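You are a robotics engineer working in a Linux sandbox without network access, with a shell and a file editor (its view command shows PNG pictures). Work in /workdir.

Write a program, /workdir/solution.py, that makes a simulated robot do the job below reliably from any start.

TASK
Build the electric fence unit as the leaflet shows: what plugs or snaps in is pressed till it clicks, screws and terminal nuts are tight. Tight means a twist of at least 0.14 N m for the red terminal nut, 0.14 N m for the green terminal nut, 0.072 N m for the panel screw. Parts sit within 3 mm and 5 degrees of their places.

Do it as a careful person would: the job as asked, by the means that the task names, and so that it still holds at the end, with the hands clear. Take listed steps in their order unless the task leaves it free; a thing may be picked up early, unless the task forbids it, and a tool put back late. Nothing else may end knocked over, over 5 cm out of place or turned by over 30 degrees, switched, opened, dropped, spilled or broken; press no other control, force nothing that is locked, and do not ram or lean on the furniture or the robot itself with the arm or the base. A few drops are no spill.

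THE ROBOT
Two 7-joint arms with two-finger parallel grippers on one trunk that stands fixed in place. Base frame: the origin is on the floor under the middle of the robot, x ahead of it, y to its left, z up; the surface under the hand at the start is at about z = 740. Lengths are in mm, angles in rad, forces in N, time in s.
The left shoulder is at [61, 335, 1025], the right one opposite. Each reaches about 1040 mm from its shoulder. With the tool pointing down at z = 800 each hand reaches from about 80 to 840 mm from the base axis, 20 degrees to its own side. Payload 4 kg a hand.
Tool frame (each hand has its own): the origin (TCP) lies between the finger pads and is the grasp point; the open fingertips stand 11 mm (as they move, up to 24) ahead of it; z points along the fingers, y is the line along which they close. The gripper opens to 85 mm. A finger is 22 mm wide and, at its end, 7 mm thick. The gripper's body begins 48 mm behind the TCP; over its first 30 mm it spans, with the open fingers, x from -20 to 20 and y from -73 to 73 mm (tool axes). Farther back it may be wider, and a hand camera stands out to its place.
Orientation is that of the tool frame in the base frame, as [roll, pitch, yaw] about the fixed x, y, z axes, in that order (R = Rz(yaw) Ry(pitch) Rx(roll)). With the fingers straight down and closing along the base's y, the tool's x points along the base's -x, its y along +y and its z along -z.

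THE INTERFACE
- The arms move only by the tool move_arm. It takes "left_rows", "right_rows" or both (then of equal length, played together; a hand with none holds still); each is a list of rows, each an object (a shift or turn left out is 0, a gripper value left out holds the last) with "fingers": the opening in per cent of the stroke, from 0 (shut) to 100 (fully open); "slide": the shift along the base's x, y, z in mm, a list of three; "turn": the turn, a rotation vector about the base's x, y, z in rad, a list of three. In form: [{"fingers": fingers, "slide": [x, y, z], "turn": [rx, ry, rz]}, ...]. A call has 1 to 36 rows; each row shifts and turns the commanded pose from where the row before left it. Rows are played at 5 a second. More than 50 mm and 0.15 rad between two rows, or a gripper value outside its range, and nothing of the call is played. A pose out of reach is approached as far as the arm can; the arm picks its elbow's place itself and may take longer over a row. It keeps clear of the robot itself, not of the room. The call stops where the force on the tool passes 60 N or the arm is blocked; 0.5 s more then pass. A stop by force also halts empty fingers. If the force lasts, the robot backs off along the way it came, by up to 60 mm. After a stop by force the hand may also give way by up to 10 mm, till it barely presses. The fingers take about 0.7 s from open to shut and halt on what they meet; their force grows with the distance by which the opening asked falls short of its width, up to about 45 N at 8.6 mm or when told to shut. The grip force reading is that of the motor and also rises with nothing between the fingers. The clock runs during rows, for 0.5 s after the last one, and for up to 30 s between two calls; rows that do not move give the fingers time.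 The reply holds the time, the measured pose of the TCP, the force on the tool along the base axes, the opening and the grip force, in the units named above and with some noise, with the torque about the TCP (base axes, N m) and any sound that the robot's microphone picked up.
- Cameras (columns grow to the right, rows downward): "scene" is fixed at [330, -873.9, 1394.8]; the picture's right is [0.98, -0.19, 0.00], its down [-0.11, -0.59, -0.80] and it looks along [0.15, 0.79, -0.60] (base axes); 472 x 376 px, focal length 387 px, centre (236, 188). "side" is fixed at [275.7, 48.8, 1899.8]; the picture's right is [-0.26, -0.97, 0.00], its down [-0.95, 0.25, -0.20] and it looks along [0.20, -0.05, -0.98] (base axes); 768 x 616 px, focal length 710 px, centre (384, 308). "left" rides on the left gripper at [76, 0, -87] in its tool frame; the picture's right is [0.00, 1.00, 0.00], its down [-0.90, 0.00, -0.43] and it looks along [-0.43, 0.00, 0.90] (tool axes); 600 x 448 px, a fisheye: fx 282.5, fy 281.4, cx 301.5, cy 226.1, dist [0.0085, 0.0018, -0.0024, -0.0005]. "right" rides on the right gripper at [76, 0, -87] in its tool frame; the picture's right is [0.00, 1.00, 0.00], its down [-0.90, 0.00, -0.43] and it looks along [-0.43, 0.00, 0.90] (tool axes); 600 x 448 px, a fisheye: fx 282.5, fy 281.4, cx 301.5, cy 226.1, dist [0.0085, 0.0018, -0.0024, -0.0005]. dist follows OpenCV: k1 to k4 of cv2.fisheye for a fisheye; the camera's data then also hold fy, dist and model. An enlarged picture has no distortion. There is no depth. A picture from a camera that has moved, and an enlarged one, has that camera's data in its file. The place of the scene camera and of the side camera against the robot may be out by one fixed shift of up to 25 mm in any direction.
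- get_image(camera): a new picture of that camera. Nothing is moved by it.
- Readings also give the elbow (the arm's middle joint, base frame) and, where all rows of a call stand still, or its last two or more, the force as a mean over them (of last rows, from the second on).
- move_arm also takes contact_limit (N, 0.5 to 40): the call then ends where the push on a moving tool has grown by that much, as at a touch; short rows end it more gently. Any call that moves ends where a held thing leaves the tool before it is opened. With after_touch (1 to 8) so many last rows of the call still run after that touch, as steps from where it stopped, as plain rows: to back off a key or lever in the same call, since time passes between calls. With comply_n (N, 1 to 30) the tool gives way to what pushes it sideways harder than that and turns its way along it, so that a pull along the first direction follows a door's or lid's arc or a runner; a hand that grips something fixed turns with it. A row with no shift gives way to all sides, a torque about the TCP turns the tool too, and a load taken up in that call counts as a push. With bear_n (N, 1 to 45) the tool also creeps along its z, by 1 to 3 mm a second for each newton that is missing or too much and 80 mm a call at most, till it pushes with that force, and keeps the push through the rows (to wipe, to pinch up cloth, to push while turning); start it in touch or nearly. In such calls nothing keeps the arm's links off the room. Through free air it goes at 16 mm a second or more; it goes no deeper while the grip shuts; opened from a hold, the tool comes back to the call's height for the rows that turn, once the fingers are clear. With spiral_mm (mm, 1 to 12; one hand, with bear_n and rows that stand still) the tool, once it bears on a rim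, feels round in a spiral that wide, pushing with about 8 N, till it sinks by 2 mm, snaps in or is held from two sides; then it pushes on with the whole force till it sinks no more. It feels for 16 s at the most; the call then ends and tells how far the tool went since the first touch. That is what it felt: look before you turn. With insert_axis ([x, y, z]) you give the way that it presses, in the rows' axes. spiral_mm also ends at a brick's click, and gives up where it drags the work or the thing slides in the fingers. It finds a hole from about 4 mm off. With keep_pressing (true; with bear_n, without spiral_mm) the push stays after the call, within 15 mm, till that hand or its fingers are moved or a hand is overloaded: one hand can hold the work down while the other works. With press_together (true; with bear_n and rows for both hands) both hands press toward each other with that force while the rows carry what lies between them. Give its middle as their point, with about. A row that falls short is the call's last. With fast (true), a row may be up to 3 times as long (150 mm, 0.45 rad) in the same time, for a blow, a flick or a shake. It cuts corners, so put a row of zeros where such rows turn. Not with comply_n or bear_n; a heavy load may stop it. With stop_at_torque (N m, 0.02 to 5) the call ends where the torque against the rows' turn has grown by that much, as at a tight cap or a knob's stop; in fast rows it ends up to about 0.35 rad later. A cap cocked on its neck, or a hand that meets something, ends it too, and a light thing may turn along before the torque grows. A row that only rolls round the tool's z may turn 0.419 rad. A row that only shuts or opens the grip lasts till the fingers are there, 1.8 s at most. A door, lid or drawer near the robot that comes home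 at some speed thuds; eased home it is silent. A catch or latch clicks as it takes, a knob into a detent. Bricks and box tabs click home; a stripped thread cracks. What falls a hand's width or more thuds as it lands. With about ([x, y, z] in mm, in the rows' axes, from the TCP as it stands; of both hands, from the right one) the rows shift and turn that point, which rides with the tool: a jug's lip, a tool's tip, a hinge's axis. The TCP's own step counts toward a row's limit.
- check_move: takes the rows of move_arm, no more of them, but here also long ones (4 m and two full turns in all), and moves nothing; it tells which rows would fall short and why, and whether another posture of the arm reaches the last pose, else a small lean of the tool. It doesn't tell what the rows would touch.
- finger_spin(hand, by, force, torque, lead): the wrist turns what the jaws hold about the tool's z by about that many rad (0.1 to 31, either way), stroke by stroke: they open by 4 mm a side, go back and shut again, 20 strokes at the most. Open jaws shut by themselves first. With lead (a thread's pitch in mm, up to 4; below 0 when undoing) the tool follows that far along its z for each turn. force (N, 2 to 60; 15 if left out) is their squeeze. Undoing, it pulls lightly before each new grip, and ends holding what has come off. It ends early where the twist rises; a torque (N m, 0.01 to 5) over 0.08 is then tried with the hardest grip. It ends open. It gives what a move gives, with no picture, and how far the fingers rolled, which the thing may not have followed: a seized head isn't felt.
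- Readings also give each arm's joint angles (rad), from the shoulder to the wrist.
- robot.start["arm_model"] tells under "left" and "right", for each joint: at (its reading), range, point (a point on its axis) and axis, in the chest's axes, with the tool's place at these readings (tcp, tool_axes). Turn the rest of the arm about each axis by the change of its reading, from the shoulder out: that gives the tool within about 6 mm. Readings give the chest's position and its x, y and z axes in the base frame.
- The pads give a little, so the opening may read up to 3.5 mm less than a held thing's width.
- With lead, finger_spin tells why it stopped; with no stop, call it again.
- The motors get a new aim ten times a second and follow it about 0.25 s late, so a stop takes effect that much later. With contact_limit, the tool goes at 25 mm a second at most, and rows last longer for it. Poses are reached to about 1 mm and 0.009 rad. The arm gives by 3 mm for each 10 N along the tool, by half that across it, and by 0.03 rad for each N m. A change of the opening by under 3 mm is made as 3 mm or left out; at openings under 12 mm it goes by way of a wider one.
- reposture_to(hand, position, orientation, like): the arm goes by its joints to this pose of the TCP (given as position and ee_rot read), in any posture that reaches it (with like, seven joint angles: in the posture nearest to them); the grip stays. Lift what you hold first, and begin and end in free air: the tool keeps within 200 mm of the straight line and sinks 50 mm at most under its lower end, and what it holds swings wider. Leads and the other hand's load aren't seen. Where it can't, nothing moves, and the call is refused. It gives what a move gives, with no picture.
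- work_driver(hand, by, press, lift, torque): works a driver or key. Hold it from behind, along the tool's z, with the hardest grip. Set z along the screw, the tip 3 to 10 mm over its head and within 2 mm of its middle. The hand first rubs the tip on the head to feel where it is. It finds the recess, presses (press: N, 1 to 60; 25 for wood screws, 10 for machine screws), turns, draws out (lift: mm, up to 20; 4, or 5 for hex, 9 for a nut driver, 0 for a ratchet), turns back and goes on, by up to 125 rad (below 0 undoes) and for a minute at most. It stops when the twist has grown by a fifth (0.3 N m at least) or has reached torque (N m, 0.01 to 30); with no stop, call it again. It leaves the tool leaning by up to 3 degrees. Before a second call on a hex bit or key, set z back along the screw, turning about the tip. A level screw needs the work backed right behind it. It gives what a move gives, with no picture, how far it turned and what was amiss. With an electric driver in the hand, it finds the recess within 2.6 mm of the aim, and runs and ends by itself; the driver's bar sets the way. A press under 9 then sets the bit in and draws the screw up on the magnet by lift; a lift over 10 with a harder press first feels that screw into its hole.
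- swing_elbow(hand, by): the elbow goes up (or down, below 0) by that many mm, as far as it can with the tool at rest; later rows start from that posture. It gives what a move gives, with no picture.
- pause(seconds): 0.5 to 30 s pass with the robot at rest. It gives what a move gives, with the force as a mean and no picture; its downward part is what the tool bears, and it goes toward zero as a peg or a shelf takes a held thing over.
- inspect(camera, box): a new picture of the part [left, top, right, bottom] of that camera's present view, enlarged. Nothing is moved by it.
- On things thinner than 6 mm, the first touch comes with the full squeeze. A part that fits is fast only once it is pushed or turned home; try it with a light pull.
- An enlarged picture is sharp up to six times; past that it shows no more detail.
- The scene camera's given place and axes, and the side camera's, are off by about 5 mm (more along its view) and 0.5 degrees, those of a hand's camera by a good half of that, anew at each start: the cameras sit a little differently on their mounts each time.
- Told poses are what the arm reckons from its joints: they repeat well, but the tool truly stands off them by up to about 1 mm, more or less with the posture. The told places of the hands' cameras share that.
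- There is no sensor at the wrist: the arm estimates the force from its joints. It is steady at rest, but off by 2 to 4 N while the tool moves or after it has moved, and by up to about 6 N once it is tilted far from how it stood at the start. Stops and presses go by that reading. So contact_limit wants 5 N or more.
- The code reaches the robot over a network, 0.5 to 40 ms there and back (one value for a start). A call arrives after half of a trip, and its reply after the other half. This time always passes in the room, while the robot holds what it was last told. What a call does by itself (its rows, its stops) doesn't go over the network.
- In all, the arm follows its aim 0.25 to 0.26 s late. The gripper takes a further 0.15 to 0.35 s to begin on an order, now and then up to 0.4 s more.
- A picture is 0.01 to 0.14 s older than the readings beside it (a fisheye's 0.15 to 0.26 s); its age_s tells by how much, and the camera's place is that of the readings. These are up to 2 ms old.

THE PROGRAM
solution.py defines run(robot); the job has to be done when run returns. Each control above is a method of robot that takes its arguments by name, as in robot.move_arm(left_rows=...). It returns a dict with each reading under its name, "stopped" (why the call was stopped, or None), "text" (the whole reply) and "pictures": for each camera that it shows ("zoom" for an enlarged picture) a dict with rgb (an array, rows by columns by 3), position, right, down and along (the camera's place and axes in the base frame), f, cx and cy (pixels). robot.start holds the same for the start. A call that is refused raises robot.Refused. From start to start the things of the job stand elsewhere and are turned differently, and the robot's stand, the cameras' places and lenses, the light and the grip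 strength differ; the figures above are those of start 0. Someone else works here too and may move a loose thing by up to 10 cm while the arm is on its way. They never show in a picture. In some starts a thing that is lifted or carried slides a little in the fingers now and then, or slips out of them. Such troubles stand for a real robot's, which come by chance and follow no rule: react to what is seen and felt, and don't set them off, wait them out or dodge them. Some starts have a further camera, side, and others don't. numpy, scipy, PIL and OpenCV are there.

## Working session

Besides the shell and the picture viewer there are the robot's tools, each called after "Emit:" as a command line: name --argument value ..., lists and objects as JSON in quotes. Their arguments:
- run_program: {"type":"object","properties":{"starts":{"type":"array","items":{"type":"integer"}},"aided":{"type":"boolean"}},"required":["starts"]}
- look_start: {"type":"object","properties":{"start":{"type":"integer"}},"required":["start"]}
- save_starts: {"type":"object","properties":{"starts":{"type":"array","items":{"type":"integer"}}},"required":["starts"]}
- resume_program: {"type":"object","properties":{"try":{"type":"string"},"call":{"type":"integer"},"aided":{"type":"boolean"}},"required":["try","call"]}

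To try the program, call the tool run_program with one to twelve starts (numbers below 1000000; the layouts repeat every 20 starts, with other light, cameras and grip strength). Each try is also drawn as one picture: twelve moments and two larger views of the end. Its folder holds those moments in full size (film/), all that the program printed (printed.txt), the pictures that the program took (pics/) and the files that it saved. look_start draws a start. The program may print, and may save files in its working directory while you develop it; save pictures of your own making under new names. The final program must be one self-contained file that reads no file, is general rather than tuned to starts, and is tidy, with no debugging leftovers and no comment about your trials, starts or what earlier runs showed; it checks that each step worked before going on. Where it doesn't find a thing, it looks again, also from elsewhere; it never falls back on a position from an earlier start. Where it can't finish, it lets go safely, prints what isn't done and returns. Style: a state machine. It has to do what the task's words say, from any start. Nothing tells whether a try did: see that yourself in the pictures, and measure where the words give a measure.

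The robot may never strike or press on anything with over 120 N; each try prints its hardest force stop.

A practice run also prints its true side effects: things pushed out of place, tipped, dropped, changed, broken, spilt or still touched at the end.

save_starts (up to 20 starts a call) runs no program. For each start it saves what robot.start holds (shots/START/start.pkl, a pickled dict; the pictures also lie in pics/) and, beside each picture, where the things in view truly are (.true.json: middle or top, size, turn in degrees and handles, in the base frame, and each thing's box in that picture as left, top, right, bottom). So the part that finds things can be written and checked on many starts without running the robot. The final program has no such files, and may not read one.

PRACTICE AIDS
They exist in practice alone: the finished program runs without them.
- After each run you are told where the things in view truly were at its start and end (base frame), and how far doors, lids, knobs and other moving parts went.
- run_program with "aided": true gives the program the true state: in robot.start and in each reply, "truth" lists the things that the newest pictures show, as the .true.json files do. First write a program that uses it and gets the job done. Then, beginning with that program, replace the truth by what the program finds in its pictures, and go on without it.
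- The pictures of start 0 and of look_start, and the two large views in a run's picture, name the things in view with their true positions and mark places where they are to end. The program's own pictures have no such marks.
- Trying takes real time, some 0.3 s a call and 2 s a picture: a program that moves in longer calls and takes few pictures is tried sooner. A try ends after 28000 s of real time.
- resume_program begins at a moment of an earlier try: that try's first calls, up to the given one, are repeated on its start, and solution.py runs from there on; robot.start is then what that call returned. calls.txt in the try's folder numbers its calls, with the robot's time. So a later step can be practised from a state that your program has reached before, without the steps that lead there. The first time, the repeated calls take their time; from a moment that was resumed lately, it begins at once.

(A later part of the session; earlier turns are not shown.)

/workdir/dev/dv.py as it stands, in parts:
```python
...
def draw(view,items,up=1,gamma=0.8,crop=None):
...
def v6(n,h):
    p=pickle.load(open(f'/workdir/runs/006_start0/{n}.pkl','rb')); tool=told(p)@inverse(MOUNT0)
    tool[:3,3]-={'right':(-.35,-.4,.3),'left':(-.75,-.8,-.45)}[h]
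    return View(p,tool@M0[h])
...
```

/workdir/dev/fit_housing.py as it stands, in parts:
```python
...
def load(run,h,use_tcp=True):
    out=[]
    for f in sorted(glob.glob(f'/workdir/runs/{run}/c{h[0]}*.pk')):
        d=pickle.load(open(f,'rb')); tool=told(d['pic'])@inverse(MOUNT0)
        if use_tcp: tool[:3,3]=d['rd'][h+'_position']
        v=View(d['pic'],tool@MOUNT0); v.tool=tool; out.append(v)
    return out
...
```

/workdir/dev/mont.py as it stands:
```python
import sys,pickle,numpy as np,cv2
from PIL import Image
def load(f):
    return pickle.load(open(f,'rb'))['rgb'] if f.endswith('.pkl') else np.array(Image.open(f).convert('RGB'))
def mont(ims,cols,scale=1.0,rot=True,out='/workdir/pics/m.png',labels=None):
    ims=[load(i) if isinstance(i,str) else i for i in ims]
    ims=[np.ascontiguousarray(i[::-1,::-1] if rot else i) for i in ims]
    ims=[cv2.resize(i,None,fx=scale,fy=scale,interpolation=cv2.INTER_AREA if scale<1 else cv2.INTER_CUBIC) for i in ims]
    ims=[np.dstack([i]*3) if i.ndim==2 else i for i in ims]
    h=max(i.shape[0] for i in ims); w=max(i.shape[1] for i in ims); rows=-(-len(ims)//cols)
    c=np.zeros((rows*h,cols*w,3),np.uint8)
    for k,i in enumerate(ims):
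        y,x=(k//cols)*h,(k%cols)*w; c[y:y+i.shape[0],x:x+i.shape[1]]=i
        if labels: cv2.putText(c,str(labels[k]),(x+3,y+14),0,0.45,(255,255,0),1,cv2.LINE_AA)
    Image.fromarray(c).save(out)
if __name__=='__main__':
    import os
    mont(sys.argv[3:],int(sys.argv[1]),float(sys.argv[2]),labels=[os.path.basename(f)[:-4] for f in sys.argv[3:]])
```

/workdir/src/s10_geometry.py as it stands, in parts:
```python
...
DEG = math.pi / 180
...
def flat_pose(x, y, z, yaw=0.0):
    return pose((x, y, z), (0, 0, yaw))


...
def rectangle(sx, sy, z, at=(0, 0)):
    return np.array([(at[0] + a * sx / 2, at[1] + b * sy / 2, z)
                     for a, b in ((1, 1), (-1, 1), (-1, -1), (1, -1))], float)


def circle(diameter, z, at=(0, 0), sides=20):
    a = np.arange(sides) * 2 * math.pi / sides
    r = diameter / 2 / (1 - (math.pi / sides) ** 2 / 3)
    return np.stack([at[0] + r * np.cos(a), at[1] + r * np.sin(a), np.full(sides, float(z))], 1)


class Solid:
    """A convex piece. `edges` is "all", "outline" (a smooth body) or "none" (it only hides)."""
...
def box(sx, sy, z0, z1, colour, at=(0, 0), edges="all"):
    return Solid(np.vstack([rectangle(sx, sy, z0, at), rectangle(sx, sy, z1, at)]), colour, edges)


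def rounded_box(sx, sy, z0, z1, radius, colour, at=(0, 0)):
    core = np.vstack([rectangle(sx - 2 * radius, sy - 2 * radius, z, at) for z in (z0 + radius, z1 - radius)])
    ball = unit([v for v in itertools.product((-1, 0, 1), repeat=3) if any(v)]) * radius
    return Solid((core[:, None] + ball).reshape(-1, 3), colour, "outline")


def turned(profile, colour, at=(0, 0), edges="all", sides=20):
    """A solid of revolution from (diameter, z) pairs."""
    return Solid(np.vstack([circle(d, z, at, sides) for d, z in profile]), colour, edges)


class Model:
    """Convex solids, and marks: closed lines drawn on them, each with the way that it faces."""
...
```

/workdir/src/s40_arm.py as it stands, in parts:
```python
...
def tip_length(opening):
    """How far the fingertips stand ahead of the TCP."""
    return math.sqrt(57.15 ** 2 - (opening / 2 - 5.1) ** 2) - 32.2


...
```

```bash
cd /workdir; cat src/s40_arm.py dev/build.py dev/dv.py dev/x1.py
```

```text
# ----------------------------------------------------------------------------
# The arms
# ----------------------------------------------------------------------------

POINTING_DOWN = pose(turn=(0, math.pi, 0))
WRIST_LENGTH = 309.5
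STROKE = 85.0
CAMERA_PITCH = 0.445
NOMINAL_MOUNT = np.array([[0, -math.cos(CAMERA_PITCH), -math.sin(CAMERA_PITCH), 76.0],
                          [1, 0, 0, 0],
                          [0, -math.sin(CAMERA_PITCH), math.cos(CAMERA_PITCH), -87.5],
                          [0, 0, 0, 1]])


def tool_pose(position, yaw=0.0, lean=(0, 0, 0)):
    """The tool pointing down, turned by yaw (0: camera towards the robot), then leant."""
    return pose(position, lean) @ pose(turn=(0, 0, yaw)) @ POINTING_DOWN


def yaw_and_lean(T):
    """Inverse of tool_pose for the tool's orientation."""
    axis = np.cross(-UP, T[:3, 2])
    lean = unit(axis) * math.atan2(np.linalg.norm(axis), -T[2, 2])
    return yaw_of(pose(turn=-lean) @ T @ POINTING_DOWN), lean


def tip_length(opening):
    """How far the fingertips stand ahead of the TCP."""
    return math.sqrt(57.15 ** 2 - (opening / 2 - 5.1) ** 2) - 32.2


class Hand:
    """One arm with its gripper and camera: its last readings, and moves to absolute poses."""

    def __init__(self, robot, name):
        self.robot, self.name = robot, name
        self.side = 1 if name == "left" else -1
        self.shoulder = np.array(robot.start["chest position"]) + robot.start["arm_model"][name]["point"][1]
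        self.fisheye = Lens(robot.start["pictures"][name])
        self.mount = NOMINAL_MOUNT.copy()
        self.yaw = 0.0
        self.read(robot.start)
        self.aim = self.pose.copy()

    def read(self, reply):
        self.reply = reply
        self.pose = pose(reply[self.name + "_position"], Rotation.from_euler("xyz", reply[self.name + "_ee_rot"]).as_rotvec())
        self.yaw += wrap(yaw_and_lean(self.pose)[0] - self.yaw)
        self.force = np.array(reply[self.name + "_force"], float)
        self.moment = np.array(reply[self.name + "_moment"], float)
        self.opening = float(reply[self.name + "_grip_width"])
        return reply

    @property
    def position(self):
        return self.pose[:3, 3].copy()

    def stretch(self, T):
        """Distance from the shoulder to the wrist when the tool is at T."""
        return float(np.linalg.norm(T[:3, 3] - WRIST_LENGTH * T[:3, 2] - self.shoulder))

    def bearing(self, position):
        return math.atan2(position[1] - self.shoulder[1], position[0] - self.shoulder[0])

    def winding(self, T):
        """T's yaw within the wrist's range, the nearer one where the ends of the range overlap."""
        middle = self.bearing(T[:3, 3]) + self.side * 3.0
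        yaw = middle + wrap(yaw_and_lean(T)[0] - middle)
        near = self.yaw + wrap(yaw - self.yaw)
        slack = 3.4 if self.stretch(T) < 660 else 3.15
        return near if abs(near - middle) < slack else yaw

    def play(self, poses, opening=None, rest=0, **options):
        """Plays one row for each pose. True where the last one was reached with no stop."""
        poses = list(poses) + [poses[-1] if len(poses) else self.aim] * rest
        for first in range(0, len(poses), 36):
            chain = [self.aim] + poses[first:first + 36]
            rows = [{"slide": (b - a)[:3, 3].tolist(), "turn": turn_between(a, b).tolist()} for a, b in zip(chain, chain[1:])]
            if opening is not None and first == 0:
                rows[0]["fingers"] = float(np.clip(100 * opening / STROKE, 0, 100))
            yaws = [self.yaw]
            for T in chain[1:]:
                yaws.append(yaws[-1] + wrap(yaw_and_lean(T)[0] - yaws[-1]))
            reply = self.read(self.robot.move_arm(**{self.name + "_rows": rows}, **options))
            off = [np.linalg.norm(T[:3, 3] - self.pose[:3, 3]) + 100 * np.linalg.norm(turn_between(T, self.pose)) for T in chain]
            nearest = yaws[len(off) - 1 - int(np.argmin(off[::-1]))]
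            self.yaw = nearest + wrap(self.yaw - nearest)
            cut_short = bool(reply["stopped"]) or "out of reach" in reply["text"]
            self.aim = self.pose.copy() if cut_short or off[-1] > 3 else chain[-1]
            if cut_short:
                return False
        return True

    def path(self, start, start_yaw, goal, goal_yaw, step=45.0):
        """Poses along a straight line, with the yaw and the lean changing evenly."""
        lean0, lean1 = yaw_and_lean(start)[1], yaw_and_lean(goal)[1]
        shift = goal[:3, 3] - start[:3, 3]
        turning = math.hypot(goal_yaw - start_yaw, np.linalg.norm(lean1 - lean0)) * (1 + 0.3 * np.linalg.norm(lean0 + lean1))
        count = max(1, math.ceil(max(np.linalg.norm(shift) / step, turning / 0.14)))
        return [tool_pose(start[:3, 3] + s * shift, start_yaw + s * (goal_yaw - start_yaw), lean0 + s * (lean1 - lean0))
                for s in np.arange(1, count + 1) / count]

    def aim_yaw(self):
        return self.yaw + wrap(yaw_and_lean(self.aim)[0] - self.yaw)

    def slide(self, goal, step=45.0, **options):
        """A straight move with the shortest turn."""
        yaw = self.aim_yaw()
        return self.play(self.path(self.aim, yaw, goal, yaw + wrap(yaw_and_lean(goal)[0] - yaw), step), **options)

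    def grip(self, opening):
        self.play([self.aim], opening)
        return self.opening

    def look(self, points=None, blockers=()):
        """A picture; enlarged to just hold `points`, if given. The arm must be at rest."""
        if points is None:
            picture = self.robot.get_image(camera=self.name)["pictures"][self.name]
        else:
            uv = self.fisheye.project(carry(inverse(self.pose @ self.mount), points))
            low, high = np.maximum(uv.min(0), 40), np.minimum(uv.max(0), self.fisheye.size - 40)
            half = np.maximum((high - low) / 2, 45)
            low, high = np.maximum((low + high) / 2 - half, 0), np.minimum((low + high) / 2 + half, self.fisheye.size)
            picture = self.robot.inspect(camera=self.name, box=[int(v) for v in (*low, *high)])["pictures"]["zoom"]
        axes = np.stack([picture["right"], picture["down"], picture["along"]], 1)
        tool = pose(self.position, Rotation.from_matrix(axes @ NOMINAL_MOUNT[:3, :3].T).as_rotvec())
        view = View(picture, tool @ self.mount, blockers)
        view.tool = tool
        return view
import sys,glob
mods=sorted(glob.glob('/workdir/src/s*.py'))
src='\n\n'.join(open(f).read().strip('\n')+'\n' for f in mods)
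for t in sys.argv[1:]: src+='\n\n'+open(f'/workdir/dev/{t}.py').read()
open('/workdir/solution.py','w').write(src); compile(src,'solution.py','exec'); print(len(src.splitlines()),'lines')
"""dev loader: exec the src modules, plus drawing helpers"""
import glob,pickle,sys,os
sys.path.insert(0,'/workdir/dev')
for f in sorted(glob.glob('/workdir/src/s*.py')):
    exec(compile(open(f).read(),f,'exec'),globals())
from mont import mont
np.set_printoptions(precision=2,suppress=True,linewidth=200)
_a=0.445
MOUNT0=np.eye(4); MOUNT0[:3,:3]=np.array([[0,1,0],[-np.cos(_a),0,-np.sin(_a)],[-np.sin(_a),0,np.cos(_a)]]).T; MOUNT0[:3,3]=(76.3,0,-87.4)
def told(p):
    T=np.eye(4); T[:3,:3]=Rotation.from_matrix(np.stack([p['right'],p['down'],p['along']],1)).as_matrix(); T[:3,3]=p['position']; return T
def draw(view,items,up=1,gamma=0.8,crop=None):
    im=(255*(view.rgb/255.)**gamma).astype(np.uint8)
    if up!=1: im=cv2.resize(im,None,fx=up,fy=up,interpolation=cv2.INTER_CUBIC)
    allu=[]
    for model,T in items:
        o=Outline(view,model,T,3.0/up*1.5)
        for u in o.uv:
            q=np.round((u+0.5)*up-0.5).astype(int); im[q[1],q[0]]=(255,0,255)
        allu.append((o.uv+.5)*up)
    if crop is not None and len(np.vstack(allu)):
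        u=np.vstack(allu); c=(u.min(0)+u.max(0))/2; x,y=np.clip(c-crop/2,0,np.array(im.shape[1::-1])-crop).astype(int); im=im[y:y+crop,x:x+crop]
    return im
def mount(pos,rv):
    M=pose(turn=np.array(rv)/1000)@MOUNT0; M[:3,3]=pos; return M
M0={'right':mount((75.7,0.8,-88.2),(-2.97,1.84,1.56)),'left':mount((75.6,0,-87.9),(-1.8,1.7,1.7))}
def v6(n,h):
    p=pickle.load(open(f'/workdir/runs/006_start0/{n}.pkl','rb')); tool=told(p)@inverse(MOUNT0)
    tool[:3,3]-={'right':(-.35,-.4,.3),'left':(-.75,-.8,-.45)}[h]
    return View(p,tool@M0[h])
def ortho_grid(v,T,hx,hy,z,res,step):
    X,Y=np.meshgrid(np.arange(hx,-hx,-res),np.arange(hy,-hy,-res),indexing='ij')
    im=sample(v.rgb,v.project(carry(T,np.stack([X,Y,0*X+z],-1)))).astype(np.uint8).copy()
    for a in np.arange(-(hx//step)*step,hx,step):
        r=min(int((hx-a)/res),len(im)-1); im[r,::5]=(255,0,255); cv2.putText(im,f'{a:g}',(0,r),0,0.35,(0,0,255))
    for a in np.arange(-(hy//step)*step,hy,step):
        c=min(int((hy-a)/res),im.shape[1]-1); im[::5,c]=(255,0,255); cv2.putText(im,f'{a:g}',(c,10),0,0.35,(0,0,255))
    return im
import pickle
KX,KY,NX,NY=604.3,-324,553.3,-269.5
def go(h,T,**k):
    return h.play(h.path(h.aim,h.aim_yaw(),T,h.winding(T)),**k)
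def run(robot):
    L,R=Hand(robot,'left'),Hand(robot,'right')
    go(L,tool_pose((400,450,1050)))
    c=robot.start['pictures']['scene']; cam=np.eye(4); cam[:3,:3]=np.stack([c['right'],c['down'],c['along']],1); cam[:3,3]=c['position']
    # name,x,y,closing angle deg,width,tip height
    items=[('relay',474,-225,56,22,17),('rocker',606,-368,107,24,14),('display',365,-282,12,28,14),('lamp',573,-222,0,16,16),('knob',None,None,0,22,8),('nut',None,None,0,24,11),('screw',594,-470,0,9,11.5),('fuse',415,-275,90,5,23),('siren',413,-490,0,42,22)]
    loc={'knob':(KX,KY),'nut':(NX,NY)}
    for n,x,y,a,w,zt in items:
        if x is None: x,y=loc[n]
        yaw=(a-90)*DEG; yaw=-1.57+wrap(2*(yaw+1.57))/2
        T=tool_pose((x,y,740+zt+tip_length(w)),yaw)
        go(R,shifted(T,(0,0,120)),opening=w+14)
        R.slide(shifted(T,(0,0,15)),step=30); R.slide(T,step=5,contact_limit=8)
        R.grip(0); print(n,'width',R.opening,R.reply['right_grasp_force'],R.force,R.position,R.reply['time'])
        R.slide(shifted(T,(0,0,120)),step=30,rest=2)
        v=R.look(carry(R.pose,[(-25,-25,24),(25,25,24),(0,0,45),(0,0,0)])); pickle.dump((v.rgb.astype(np.uint8),vars(v.lens),v.tool,R.opening,T),open(n+'_own.pk','wb'))
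        P=c['position']+400*c['along']
        for k,(yw,tl) in enumerate([(-1.76,0.64),(-3.33,0.64),(-3.33,1.45)]):
            go(R,tool_pose(P,yw,np.array(c['right'])*-tl),rest=2)
            uv=Lens(c).project(carry(inverse(cam),carry(R.pose,[(0,0,26)])))[0]
            p=robot.inspect(camera='scene',box=[int(uv[0]-39),int(uv[1]-31),int(uv[0]+39),int(uv[1]+31)])['pictures']['zoom']
            pickle.dump((p,R.pose,R.opening),open(f'{n}_{k}.pk','wb'))
        go(R,shifted(T,(0,0,120))); R.slide(shifted(T,(0,0,12)),step=30); R.slide(T,step=4,contact_limit=6); print('  down',R.reply['stopped'],R.force,R.position,R.opening)
        R.grip(w+12); R.slide(shifted(T,(0,0,120)),step=30)
```

```bash
cd /workdir; cat dev/fparts.py dev/fit_housing.py dev/fp.py dev/pfit.py dev/mont.py; ls pics start0/pics runs runs/006_start0 | head -150
```

```text
from pfit import *
def G(p): return type('P',(),p)
def block(p):
    g=G(p); s=[rounded_box(g.sx,g.sy,0,g.h,g.r,'c')]+[box(g.tx,g.ty,g.h-.5,g.h+g.th,'y',(0,a*g.ts)) for a in(1,-1)]
    if 'bx' in p: s.append(box(g.bx,g.by,0,g.bh,'k'))
    return Model(s)
def rocker(p):
    g=G(p); s=[box(19.4,13.5,1,13,'k'),box(g.sx,g.sy,13,g.fz,'k')]
    for a,h in((1,g.hb),(-1,g.hf)):
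        s.append(Solid([(x,y,z) for y in(g.ty/2,-g.ty/2) for x,z in((0,17),(0,g.hm),(a*g.tx/2,17),(a*g.tx/2,h))],'k'))
    return Model(s)
def display(p):
    g=G(p); return Model([box(23.5,45.5,1,12,'k'),box(g.sx,g.sy,12,g.h,'k')],[rectangle(g.fx,g.fy,g.fz)])
def cube(p):
    g=G(p); return Model([box(g.sx,g.sy,7,g.h,'o')])
def siren(p):
    g=G(p); return Model([turned([(36,0),(g.d,3),(g.d,g.z1),(g.d2,g.h)],'k')],[circle(g.d3,g.h+.3),circle(g.d4,g.h+.3)])
def lamp(p):
    g=G(p); return Model([turned([(10,0),(12.4,1.2),(12.4,11)],'k'),turned([(g.c-3,11),(g.c,12.2),(g.c,13.8),(g.c-3,15)],'g'),turned([(10,15),(g.d,17.5),(g.d,g.z1),(g.d2,g.h)],'a')])
def knob(p):
    g=G(p); return Model([turned([(g.d,0),(g.d2,g.h)],'g')],[circle(g.d3,g.h+.3)])
def nut(p):
    g=G(p); return Model([turned([(20,0),(20,5.5)],'g'),turned([(20,5.5),(g.d,7.3),(g.d,g.z1),(g.d2,g.h)],'g')])
def screw(p):
    g=G(p); return Model([turned([(3.6,0),(5,.7),(5,12)],'g',sides=12),turned([(g.d,12),(g.d,g.z1),(g.d2,g.h)],'g',sides=12)])
def panel(p):
    g=G(p); z=g.z
    m=[rectangle(g.rx,g.ry,z,(g.fx,g.r0-i*g.rp)) for i in range(4)]+[rectangle(g.dx,g.dy,z,(g.dcx,g.dcy)),circle(g.ld,z,(g.lx,g.ly))]+[circle(g.sd,z,(0,a*g.sy),12) for a in(1,-1)]
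    s=[box(178,248,0,z,'w'),box(g.hx,g.hy,g.hz0,g.hz,'k')]+[box(g.hx,g.legy,z,g.hz0,'k',(0,a*(g.hy-g.legy)/2)) for a in(1,-1)]
    s+=[turned([(g.wd,z),(g.wd,g.wz)],'r',(g.wx,y)) for y in(g.w1,g.w2)]
    return Model(s,m)
def board(p):
    g=G(p)
    s=[box(56,110,0,g.z,'g'),box(g.hx,g.hy,g.z,g.hz,'s',(0,g.hc),'none'),box(g.ox,g.oy,g.z,g.oz,'o',(0,g.oc)),box(g.fx,g.fy,g.z,g.fz,'r',(0,g.rc)),box(g.fx,g.fy,g.z,g.fz,'r',(0,g.yc))]
    return Model(s,[rectangle(g.hx,g.hy,g.hz,(0,g.hc))]+[circle(g.d,g.z,(a*g.a,b*g.b),10) for a in(1,-1) for b in(1,-1)])
J=[('q0','left',block,dict(sx=38,sy=70,h=53,r=4,tx=8,ty=5.5,th=1,ts=24.5),(439,191,185)),
('p0','right',block,dict(sx=30,sy=54,h=47,r=2.5,tx=8,ty=5.5,th=1,ts=19),(723,9,137)),
('p1','right',block,dict(sx=43,sy=50,h=51.5,r=2.5,tx=8,ty=5.5,th=1.3,ts=17,bx=44,by=19,bh=52.3),(665,-491,74)),
('p2','right',siren,dict(d=42,z1=33,d2=36,h=36,d3=28,d4=8),(413,-490,0)),
('p3','right',cube,dict(sx=22,sy=22,h=29),(474,-225,56)),
('p7','right',rocker,dict(sx=24,sy=18,fz=18,hb=23.8,hf=23.8,hm=22.3,tx=21.4,ty=15.4),(619,-423,102)),
('p8','right',rocker,dict(sx=24,sy=18,fz=18,hb=23.8,hf=23.8,hm=22.3,tx=21.4,ty=15.4),(606,-368,-73)),
('p9','right',rocker,dict(sx=24,sy=18,fz=18,hb=23.8,hf=23.8,hm=22.3,tx=21.4,ty=15.4),(462,-178,0)),
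('p11','right',display,dict(sx=28,sy=50,h=20.3,fx=20,fy=42,fz=20.8),(365,-282,192)),
('p12','right',lamp,dict(c=18,d=14,z1=22,d2=9,h=25),(573,-222,0)),
('p13','right',nut,dict(d=25.3,z1=20,d2=21.5,h=22),(553.5,-270,0)),
('p15','right',knob,dict(d=23,d2=21.5,h=17,d3=14),(604.5,-324,0)),
('p6','right',screw,dict(d=9,z1=15,d2=7.5,h=16),(594,-470,0)),
('q2','left',panel,dict(z=21,rx=19.8,ry=13.8,fx=-52,r0=92,rp=30,dx=22.4,dy=44.4,dcx=52,dcy=62,ld=12.6,lx=-52,ly=-94,sd=6,sy=108,hx=14,hy=100,hz0=42,hz=52,legy=12,wd=29,wz=24,wx=50,w1=-30,w2=-85),(648,346.5,43)),
('q1','left',board,dict(z=2,hx=28,hy=16,hz=32,hc=3,ox=12,oy=22,oz=10,oc=33.5,fx=22,fy=11,fz=10,rc=-22,yc=-43,d=3,a=24,b=51),(419,337,159))]
if __name__=='__main__':
  ims=[]
  for n,h,b,p,(x,y,a) in J:
    vs=[v6(n+'t',h),v6(n+'o',h)]; T=flat_pose(x,y,740,a*DEG)
    sp=(3,3,1,0.003,0.003,.03 if a else 0)
    for v in vs:
        _,Tv=dim_fit([v],b,p,[list(p)[0]],T,reaches=(10,6,3),pose_sp=(3,3,0,0,0,sp[5]),verbose=False); v.camera=T@inverse(Tv)@v.camera
    print(n,b.__name__,end=' '); p2,T=dim_fit(vs,b,p,list(p),T,reaches=(4,3,2),pose_sp=(3,3,0.1,0,0,sp[5]))
    if n[0]=='q' or n in('p1','p7','p9'): ims+=[draw(vs[1],[(b(p2),T)],1)]
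  mont(ims,3,1)
from dv import *
P0=dict(sx=170,sy=240,rim=83,wall=2.5,postx=0,posty=108,postd=13,holed=5,postz=83,
 ax=40,ay=65,bx=40,by=-5,cx=40,cy=-71,asx=46,asy=77,bsx=38,bsy=61,csx=52,csy=57,fw=3,fz=25,
 rx=-42,ry=-68,rdo=48,rdi=43,rz=22,s1x=-17,s1y=85,s2x=-65,s2y=-17,sd=7,sz=22)
def housing(p):
    g=type('P',(),p); m=[rectangle(g.sx,g.sy,g.rim),rectangle(g.sx-2*g.wall,g.sy-2*g.wall,g.rim)]
    s=[box(g.wall,g.sy,8,g.rim,'w',(a*(g.sx-g.wall)/2,0),'none') for a in(1,-1)]+[box(g.sx,g.wall,8,g.rim,'w',(0,a*(g.sy-g.wall)/2),'none') for a in(1,-1)]
    for a in (1,-1):
        m+=[circle(g.holed,g.postz,(g.postx,a*g.posty)),circle(g.postd,g.postz,(g.postx,a*g.posty))]; s.append(turned([(g.postd,10),(g.postd,g.postz)],'w',(g.postx,a*g.posty),'none'))
    for k in 'abc':
        m+=[rectangle(p[k+'sx'],p[k+'sy'],g.fz,(p[k+'x'],p[k+'y']))]
    m+=[circle(g.rdo,g.rz,(g.rx,g.ry),24),circle(g.rdi,g.rz,(g.rx,g.ry),24)]
    m+=[circle(g.sd,g.sz,(g.s1x,g.s1y),12),circle(g.sd,g.sz,(g.s2x,g.s2y),12)]
    return Model(s,m)
def load(run,h,use_tcp=True):
    out=[]
    for f in sorted(glob.glob(f'/workdir/runs/{run}/c{h[0]}*.pk')):
        d=pickle.load(open(f,'rb')); tool=told(d['pic'])@inverse(MOUNT0)
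        if use_tcp: tool[:3,3]=d['rd'][h+'_position']
        v=View(d['pic'],tool@MOUNT0); v.tool=tool; out.append(v)
    return out
def calib(views,model,T,reaches=(14,8,4,2,2)):
    x=np.zeros(12); sp=[20,20,20,.02,.02,.05,5,5,5,.02,.02,.02]
    for reach in reaches:
        Tn=T@pose(x[:3],x[3:6]); M=MOUNT0@pose(x[6:9],x[9:])
        for v in views: v.camera=v.tool@M
        os_=[Outline(v,model,Tn).snap(reach) for v in views]
        f=lambda x:np.concatenate([o.misses(T@pose(x[:3],x[3:6]),o.view.tool@MOUNT0@pose(x[6:9],x[9:])) for o in os_])
        x=robust_fit(f,np.concatenate([o.weights for o in os_]),x,sp,max(reach/2,1))
    Tn=T@pose(x[:3],x[3:6]); M=MOUNT0@pose(x[6:9],x[9:])
    for v in views: v.camera=v.tool@M
    r=f(x); print('calib',Tn[:3,3],x[3:6]*1000,'mount',M[:3,3],x[9:]*1000,'mad',np.median(abs(r)).round(3),len(r))
    return Tn,M
if __name__=='__main__':
    m=housing(P0)
    m=Model(m.solids,[rectangle(170,240,83),rectangle(165,235,83)])
    for run,T in (('007_start0',flat_pose(590,-50,740)),('007_start1',flat_pose(640,100,740))):
      for h in ('right','left'):
        for u in (True,False):
            vs=load(run,h,u); Tn,M=calib(vs,m,T)
    vs=load('007_start0','right'); Tn,M=calib(vs,m,flat_pose(590,-50,740))
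    mont([draw(v,[(housing(P0),Tn)],1.5) for v in vs[:4]],2,1)
from pfit import *
M=MOUNT0@pose((0,0,0),(0,0,0)); M=pose(turn=np.array([-2.97,1.84,1.56])/1000)@MOUNT0; M[:3,3]=(75.7,0.8,-88.2)
def tipz(w): return 11+math.sqrt(57.15**2-(w/2-5.1)**2)-43.2
def pads(p):
    g=type('P',(),p); s=[]
    for a in (1,-1):
        prof=[(g.hx,g.tip-g.ln),(g.hx,g.tip-g.cz),(g.hx-g.cx,g.tip)]
        s.append(Solid([(b*x+g.x0,a*y+g.y0,z) for x,z in prof for b in(1,-1) for y in (g.w/2,g.w/2+g.th)],'k'))
    return Model(s)
if __name__=='__main__':
    ims=[]
    for n in ('100','035','012'):
        d=pickle.load(open(f'/workdir/runs/008_start0/own{n}.pk','rb')); v=View(d['pic'],M); w=d['rd']['right_grip_width']
        p=dict(hx=11,tip=tipz(w),ln=37.5,cz=2,cx=2,w=w,th=6.5,x0=0,y0=0)
        v.rgb=np.clip(v.rgb*1.6,0,255)
        ims.append(draw(v,[(pads(p),np.eye(4))],1.5)[200:750])
    mont(ims,2,1,False)
from dv import *
def dim_fit(views,build,p,free,T,reaches=(4,3,2,2),cam_free=False,pose_sp=(5,5,5,.02,.02,.05),verbose=True,px=4):
    """fit model dimensions: edges keep their order under small changes, so use finite differences on the edge table"""
    p=dict(p)
    for reach in reaches:
        m=build(p); os_=[Outline(v,m,T,px).snap(reach) for v in views]
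        a,b=m.edges[:,:3],m.edges[:,3:6]; D=[]
        idx=[]
        for o in os_:
            t=np.clip(((o.points[:,None]-a)*(b-a)).sum(-1)/((b-a)**2).sum(-1),0,1)
            d=np.linalg.norm(o.points[:,None]-(a+t[...,None]*(b-a)),axis=-1); e=d.argmin(1); idx.append((e,t[np.arange(len(e)),e]))
        allp=np.vstack([a,b])
        for k in free:
            q=dict(p); q[k]+=0.02; m2=build(q); p2=np.vstack([m2.edges[:,:3],m2.edges[:,3:6]])
            from scipy.spatial import cKDTree
            j=cKDTree(p2).query(allp)[1]; dp=(p2[j]-allp)/0.02; dp[np.linalg.norm(dp,axis=1)>4]=0
            D.append([dp[e]*(1-t[:,None])+dp[len(a)+e]*t[:,None] for e,t in idx])
        base=[o.points.copy() for o in os_]
        Ds=[np.stack([D[k][i] for k in range(len(free))],-1) for i in range(len(os_))]
        def f(x):
            out=[]
            for o,b0,dd in zip(os_,base,Ds):
                o.points=b0+dd@x[12:]; out.append(o.misses(T@pose(x[:3],x[3:6]),o.view.camera@pose(x[6:9],x[9:12])))
            return np.concatenate(out)
        sp=list(pose_sp)+([3,3,3,.01,.01,.01] if cam_free else [0]*6)+[2]*len(free)
        x=robust_fit(f,np.concatenate([o.weights for o in os_]),np.zeros(len(sp)),sp,max(reach/2,.7),3)
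        r=f(x); T=T@pose(x[:3],x[3:6])
        for v in views: v.camera=v.camera@pose(x[6:9],x[9:12])
        for k,d in zip(free,x[12:]): p[k]+=d
    if verbose: print('T',T[:3,3],round(yaw_of(T)/DEG,2),'lean',round(lean_of(T)/DEG,2),'mad',np.median(abs(r)).round(2),' '.join(f'{k}={p[k]:.2f}' for k in free))
    return p,T
import sys,pickle,numpy as np,cv2
from PIL import Image
def load(f):
    return pickle.load(open(f,'rb'))['rgb'] if f.endswith('.pkl') else np.array(Image.open(f).convert('RGB'))
def mont(ims,cols,scale=1.0,rot=True,out='/workdir/pics/m.png',labels=None):
    ims=[load(i) if isinstance(i,str) else i for i in ims]
    ims=[np.ascontiguousarray(i[::-1,::-1] if rot else i) for i in ims]
    ims=[cv2.resize(i,None,fx=scale,fy=scale,interpolation=cv2.INTER_AREA if scale<1 else cv2.INTER_CUBIC) for i in ims]
    ims=[np.dstack([i]*3) if i.ndim==2 else i for i in ims]
    h=max(i.shape[0] for i in ims); w=max(i.shape[1] for i in ims); rows=-(-len(ims)//cols)
    c=np.zeros((rows*h,cols*w,3),np.uint8)
    for k,i in enumerate(ims):
        y,x=(k//cols)*h,(k%cols)*w; c[y:y+i.shape[0],x:x+i.shape[1]]=i
        if labels: cv2.putText(c,str(labels[k]),(x+3,y+14),0,0.45,(255,255,0),1,cv2.LINE_AA)
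    Image.fromarray(c).save(out)
if __name__=='__main__':
    import os
    mont(sys.argv[3:],int(sys.argv[1]),float(sys.argv[2]),labels=[os.path.basename(f)[:-4] for f in sys.argv[3:]])
pics:
a.png
b.png
m.png
m1.png
m2.png
m3.png

runs:
002_start1
003_start0
004_start0
005_start0
006_start0
007_start0
007_start1
008_start0
009_start0

runs/006_start0:
calls.txt
film
film.png
h0.pkl
h1.pkl
h2.pkl
h3.pkl
h4.pkl
h5.pkl
leaf.pkl
p0o.pkl
p0t.pkl
p10o.pkl
p10t.pkl
p11o.pkl
p11t.pkl
p12o.pkl
p12t.pkl
p13o.pkl
p13t.pkl
p14o.pkl
p14t.pkl
p15o.pkl
p15t.pkl
p16o.pkl
p16t.pkl
p17o.pkl
p17t.pkl
p1o.pkl
p1t.pkl
p2o.pkl
p2t.pkl
p3o.pkl
p3t.pkl
p4o.pkl
p4t.pkl
p5o.pkl
p5t.pkl
p6o.pkl
p6t.pkl
p7o.pkl
p7t.pkl
p8o.pkl
p8t.pkl
p9o.pkl
p9t.pkl
pics
printed.txt
q0o.pkl
q0t.pkl
q1o.pkl
q1t.pkl
q2o.pkl
q2t.pkl
solution.py

start0/pics:
000_left.json
000_left.png
000_right.json
000_right.png
000_scene.json
000_scene.png
000_side.json
000_side.png
```

View /workdir/start0/pics/000_side.png

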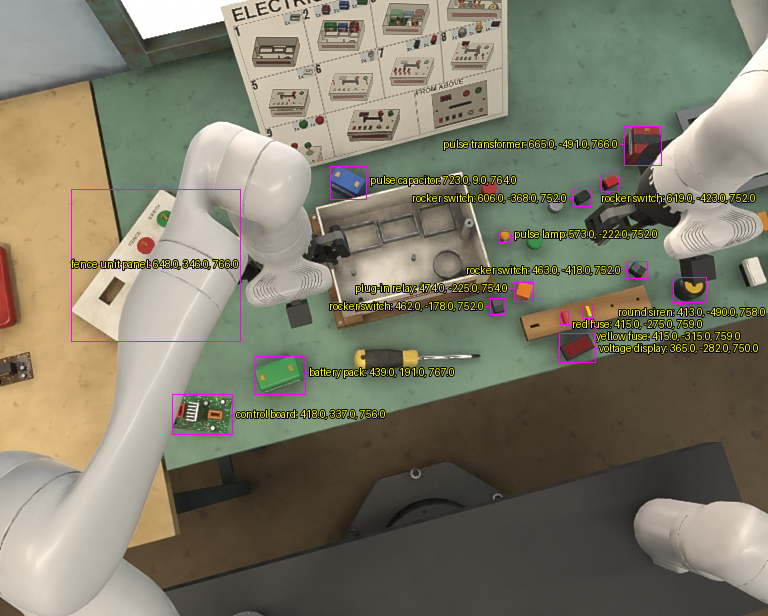

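```bash
cd /workdir; cat shots/0/pics/000_side.true.json | python3 -c "
import json,sys
d=json.load(sys.stdin)
for t in (d if isinstance(d,list) else d.get('things',d)):
    print(t)
" | cut -c1-260
```

```text
{'name': 'battery pack', 'centre': [439.0, 191.0, 767.0], 'size': [70.0, 38.0, 54.0], 'yaw': 95.0, 'tilt': 0, 'foot_top_z': [740.0, 794.0], 'box': [254, 356, 305, 394]}
{'name': 'pulse capacitor', 'centre': [723.0, 9.0, 764.0], 'size': [54.0, 30.0, 48.0], 'yaw': 47.0, 'tilt': 0, 'foot_top_z': [740.0, 788.0], 'box': [330, 166, 366, 199]}
{'name': 'pulse transformer', 'centre': [665.0, -491.0, 766.0], 'size': [50.0, 44.0, 53.0], 'yaw': -16.0, 'tilt': 0, 'foot_top_z': [740.0, 793.0], 'box': [624, 126, 661, 165]}
{'name': 'round siren', 'centre': [413.0, -490.0, 758.0], 'size': [42.0, 42.0, 36.0], 'yaw': -80.0, 'tilt': 0, 'foot_top_z': [740.0, 776.0], 'box': [673, 277, 706, 302]}
{'name': 'control board', 'centre': [418.0, 337.0, 756.0], 'size': [110.0, 56.0, 32.0], 'yaw': 69.0, 'tilt': 0, 'foot_top_z': [740.0, 772.0], 'box': [172, 394, 232, 434]}
{'name': 'fence unit panel', 'centre': [648.0, 346.0, 766.0], 'size': [248.0, 178.0, 52.0], 'yaw': -47.0, 'tilt': 0, 'foot_top_z': [740.0, 792.0], 'box': [71, 189, 240, 341]}
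{'name': 'plug-in relay', 'centre': [474.0, -225.0, 754.0], 'size': [22.0, 22.0, 29.0], 'yaw': -34.0, 'tilt': 0, 'foot_top_z': [740.0, 769.0], 'box': [514, 282, 533, 301]}
{'name': 'red fuse', 'centre': [415.0, -275.0, 759.0], 'size': [5.0, 19.0, 21.0], 'yaw': -90.0, 'tilt': 0, 'foot_top_z': [749.0, 770.0], 'box': [560, 311, 568, 324]}
{'name': 'yellow fuse', 'centre': [415.0, -315.0, 759.0], 'size': [5.0, 19.0, 21.0], 'yaw': -90.0, 'tilt': 0, 'foot_top_z': [749.0, 770.0], 'box': [583, 305, 592, 318]}
{'name': 'panel screw', 'centre': [594.0, -470.0, 748.0], 'size': [9.0, 9.0, 16.0], 'yaw': -163.0, 'tilt': 0, 'foot_top_z': [740.0, 756.0]}
{'name': 'rocker switch', 'centre': [619.0, -423.0, 752.0], 'size': [18.0, 24.0, 24.0], 'yaw': 12.0, 'tilt': 0, 'foot_top_z': [740.0, 764.0], 'box': [601, 175, 619, 191]}
{'name': 'rocker switch', 'centre': [606.0, -368.0, 752.0], 'size': [18.0, 24.0, 24.0], 'yaw': -163.0, 'tilt': 0, 'foot_top_z': [740.0, 764.0], 'box': [573, 189, 591, 206]}
{'name': 'rocker switch', 'centre': [462.0, -178.0, 752.0], 'size': [18.0, 24.0, 24.0], 'yaw': -90.0, 'tilt': 0, 'foot_top_z': [740.0, 764.0], 'box': [490, 298, 505, 314]}
{'name': 'rocker switch', 'centre': [463.0, -418.0, 752.0], 'size': [18.0, 24.0, 24.0], 'yaw': 128.0, 'tilt': 0, 'foot_top_z': [740.0, 764.0], 'box': [627, 261, 647, 278]}
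{'name': 'voltage display', 'centre': [365.0, -282.0, 750.0], 'size': [50.0, 28.0, 21.0], 'yaw': 102.0, 'tilt': 0, 'foot_top_z': [740.0, 761.0], 'box': [559, 333, 595, 362]}
{'name': 'pulse lamp', 'centre': [573.0, -222.0, 752.0], 'size': [18.0, 18.0, 25.0], 'yaw': 73.0, 'tilt': 0, 'foot_top_z': [740.0, 765.0], 'box': [499, 231, 510, 242]}
```

```bash
cd /workdir; python3 dev/mont.py 1 1.8 runs/006_start0/leaf.pkl; cp pics/m.png pics/m1.png; python3 dev/mont.py 2 1 runs/006_start0/h0.pkl runs/006_start0/h1.pkl runs/006_start0/q2t.pkl runs/006_start0/q2o.pkl; ls runs/006_start0/pics | head -5; ls runs/00[3-5]*/ | head -60
```

```text
000_left.json
000_left.png
000_right.json
000_right.png
000_scene.json
runs/003_start0/:
calls.txt
film
film.png
pics
printed.txt
solution.py

runs/004_start0/:
calls.txt
film
film.png
pics
printed.txt
solution.py

runs/005_start0/:
calls.txt
film
film.png
h0.pkl
h1.pkl
h2.pkl
h3.pkl
h4.pkl
h5.pkl
leaf.pkl
pics
printed.txt
solution.py
```

View /workdir/pics/m1.png

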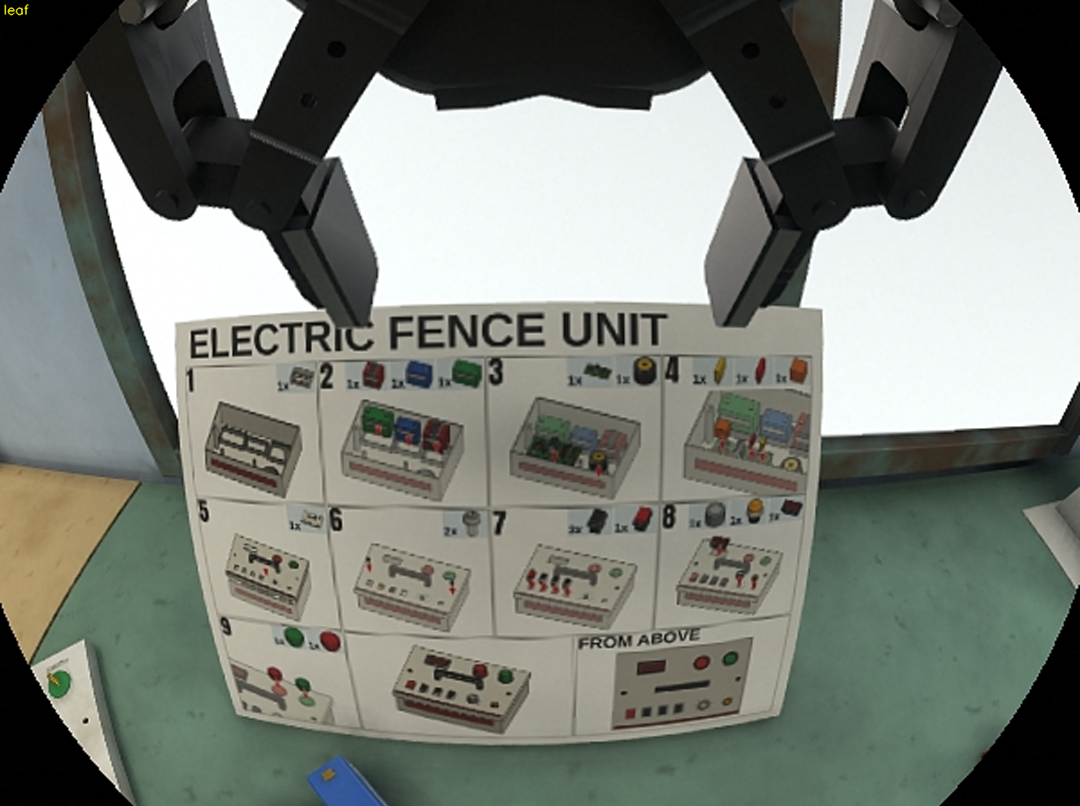

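View /workdir/pics/m.png

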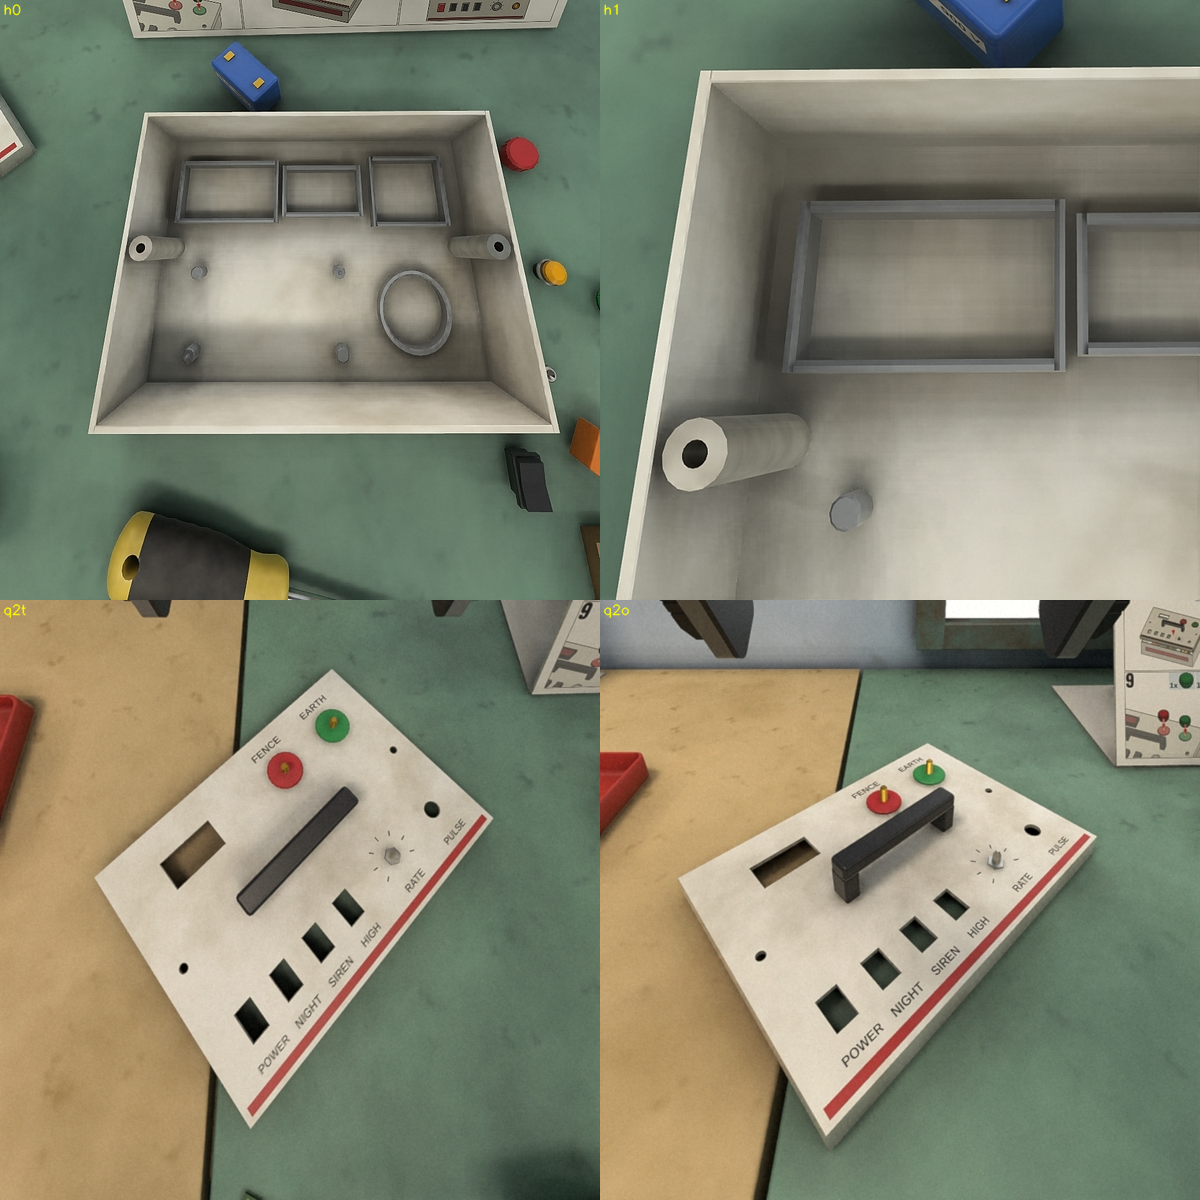

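```bash
cd /workdir; cat > src/s20_models.py <<'EOF'
# ----------------------------------------------------------------------------
# The kit. A part's frame has its origin in the middle of its foot and the axes
# that it has when fitted: x to the back of the unit, y to its left, z up.
# ----------------------------------------------------------------------------

RIM = 83.0
FLOOR = 11.0
BOARD_SEAT = 26.0
SOCKET_TOP = 10.6
PANEL_TOP = 20.0
POSTS = ((0, 108), (0, -108))
ROCKER_HOLES = tuple((-52, y) for y in (92, 62, 32, 2))
STUDS = {"red": (50, -30), "green": (50, -85)}


def housing_model():
    solids = [box(3, 240, 0, RIM, "white", (x, 0), "none") for x in (83.5, -83.5)]
    solids += [box(170, 3, 0, RIM, "white", (0, y), "none") for y in (118.5, -118.5)]
    solids += [turned([(14, 0), (14, RIM)], "white", at, "none", 12) for at in POSTS]
    solids += [box(170, 240, 0, FLOOR, "white", edges="none")]
    marks = [rectangle(170, 240, RIM), rectangle(164, 234, RIM)]
    marks += [circle(d, RIM, at) for at in POSTS for d in (5, 14)]
    return Model(solids, marks)


def block_model(sx, sy, height, radius, colour, terminal, extra=()):
    top = max([height] + [s.corners[:, 2].max() for s in extra])
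    terminals = [box(8, 5.6, height - 1, max(height + 1, top), "gold", (0, y)) for y in (terminal, -terminal)]
    return Model([rounded_box(sx, sy, 0, height, radius, colour), *terminals, *extra])


def siren_model():
    return Model([turned([(36, 0), (42, 3), (42, 33), (36, 36)], "black"),
                  turned([(27.7, 35), (27.7, 36.3)], "gold"), turned([(8, 35), (8, 36.5)], "black")])


def board_model():
    solids = [box(56, 110, 0, 2, "board"), box(28, 16, 2, 31.8, "metal", (0, 2.8), "none"),
              box(12, 22, 2, SOCKET_TOP, "orange", (0, 33.8)), box(22, 11, 2, SOCKET_TOP, "red", (0, -22)),
              box(22, 11, 2, SOCKET_TOP, "yellow", (0, -43))]
    solids += [turned([(7.5, 2), (7.5, 13)], "any", at, "none", 8) for at in ((21, 33), (-22, 42), (-17, 17), (19, -31))]
    return Model(solids, [circle(2.8, 2, (x, y), 10) for x in (24, -24) for y in (51, -51)])


def fuse_model(colour):
    return Model([box(19, 5.2, 7, 21, colour), box(14.2, 3.4, 0, 7, "any", edges="none")])


def relay_model():
    return Model([box(22, 22, 7, 29, "orange"), box(4.2, 14.2, 0, 7, "any", edges="none")])


def panel_model():
    z = PANEL_TOP
    solids = [box(178, 248, 0, z, "white"), box(14.7, 102, 42, 51.5, "black")]
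    solids += [box(14.7, 10, z, 42, "black", (0, y)) for y in (46, -46)]
    solids += [box(5, 236, z - 1, z + 0.1, "red", (-83, 0), "none")]
    solids += [turned([(29.7, z), (29.7, z + 2)], colour, at) for colour, at in STUDS.items()]
    solids += [turned([(6, z), (6, 38)], "any", at, "none", 8) for at in (*STUDS.values(), (-52, -46))]
    marks = [rectangle(19.8, 13.8, z, at) for at in ROCKER_HOLES] + [circle(5.6, z, at, 12) for at in POSTS]
    return Model(solids, marks + [rectangle(22.4, 44.4, z, (52, 62)), circle(12.4, z, (-52, -94))])


def screw_model():
    return Model([turned([(3.6, 0), (5, 0.7), (5, 12)], "metal", sides=12),
                  turned([(8.8, 12), (8.8, 15), (7.5, 16)], "metal", sides=12)])


def rocker_model(colour):
    halves = [Solid([(x, y, z) for y in (7.75, -7.75) for x, z in ((0, 17), (0, 21.6), (end, 17), (end, 23.7))], colour)
              for end in (10.65, -10.65)]
    return Model([box(19.4, 13.5, 1, 13, "black"), box(24, 18, 13, 17.7, "black"), *halves])


def knob_model():
    return Model([turned([(22.4, 0), (21.7, 17)], "grey"), turned([(14, 16), (14, 17.3)], "grey")])


def lamp_model():
    return Model([turned([(10, 0), (12.4, 1.2), (12.4, 11)], "black"),
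                  turned([(15, 11), (18, 12.2), (18, 13.8), (15, 15)], "metal"),
                  turned([(10, 15), (14.5, 17.5), (14.5, 22), (9, 25)], "amber")])


def display_model():
    return Model([box(22, 44, 1, 12, "black"), box(28, 50, 12, 20.2, "black"), box(19.4, 42, 19, 20.8, "wine")])


def nut_model(colour):
    return Model([turned([(20, 0), (20, 5.5)], colour), turned([(20, 5.5), (25.6, 7.3), (25.6, 20), (21.6, 22)], colour)])


def gripper_model(opening, with_body=True):
    """The hand in its tool frame."""
    tip, inner = tip_length(opening), opening / 2
    solids = []
    for side in (1, -1):
        def piece(half_width, outline):
            return Solid([(x, side * y, z) for x in (half_width, -half_width) for y, z in outline], "black")
        solids += [piece(11, [(inner, tip), (inner + 7, tip), (inner + 13, tip - 7), (inner + 13, tip - 41), (inner, tip - 41)]),
                   piece(13.5, [(inner + 3, tip - 38), (inner + 28, tip - 42), (inner + 33, tip - 48), (inner + 33, tip - 56), (inner + 3, tip - 56)]),
                   piece(19.5, [(inner + 2, tip - 42), (inner + 14, tip - 42), (20, -90), (6, -80)]),
                   piece(13.5, [(inner + 33, tip - 48), (inner + 18, tip - 48), (30, -95), (63 + 0.12 * opening, -64 - 0.28 * opening), (66, -100)])]
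    if with_body:
        solids += [box(40, 76, -70, -48, "black"), box(76, 84, -150, -62, "black"), box(26, 60, -123, -81, "black", (-44, 0)),
                   box(66, 50, -120, -80, "black", (68, 0)), box(130, 110, -330, -130, "white", (17, 0))]
    return Model(solids)


HOUSING = housing_model()
EOF
cat > dev/t1.py <<'EOF'
from dv import *
for n,m in dict(h=HOUSING,b=board_model(),p=panel_model(),g=gripper_model(20),s=siren_model()).items(): print(n,len(m.planes),len(m.edges))
ims=[]
for n,h,m,(x,y,a) in [('q2','left',panel_model(),(648,346.5,43)),('q1','left',board_model(),(419,337,159))]:
    for k in 'to': ims.append(draw(v6(n+k,h),[(m,flat_pose(x,y,740,a*DEG))]))
mont(ims,2,1)
EOF
cd dev; python3 t1.py
```

```text
h 58 88
b 70 88
p 104 232
g 84 174
s 106 260
```

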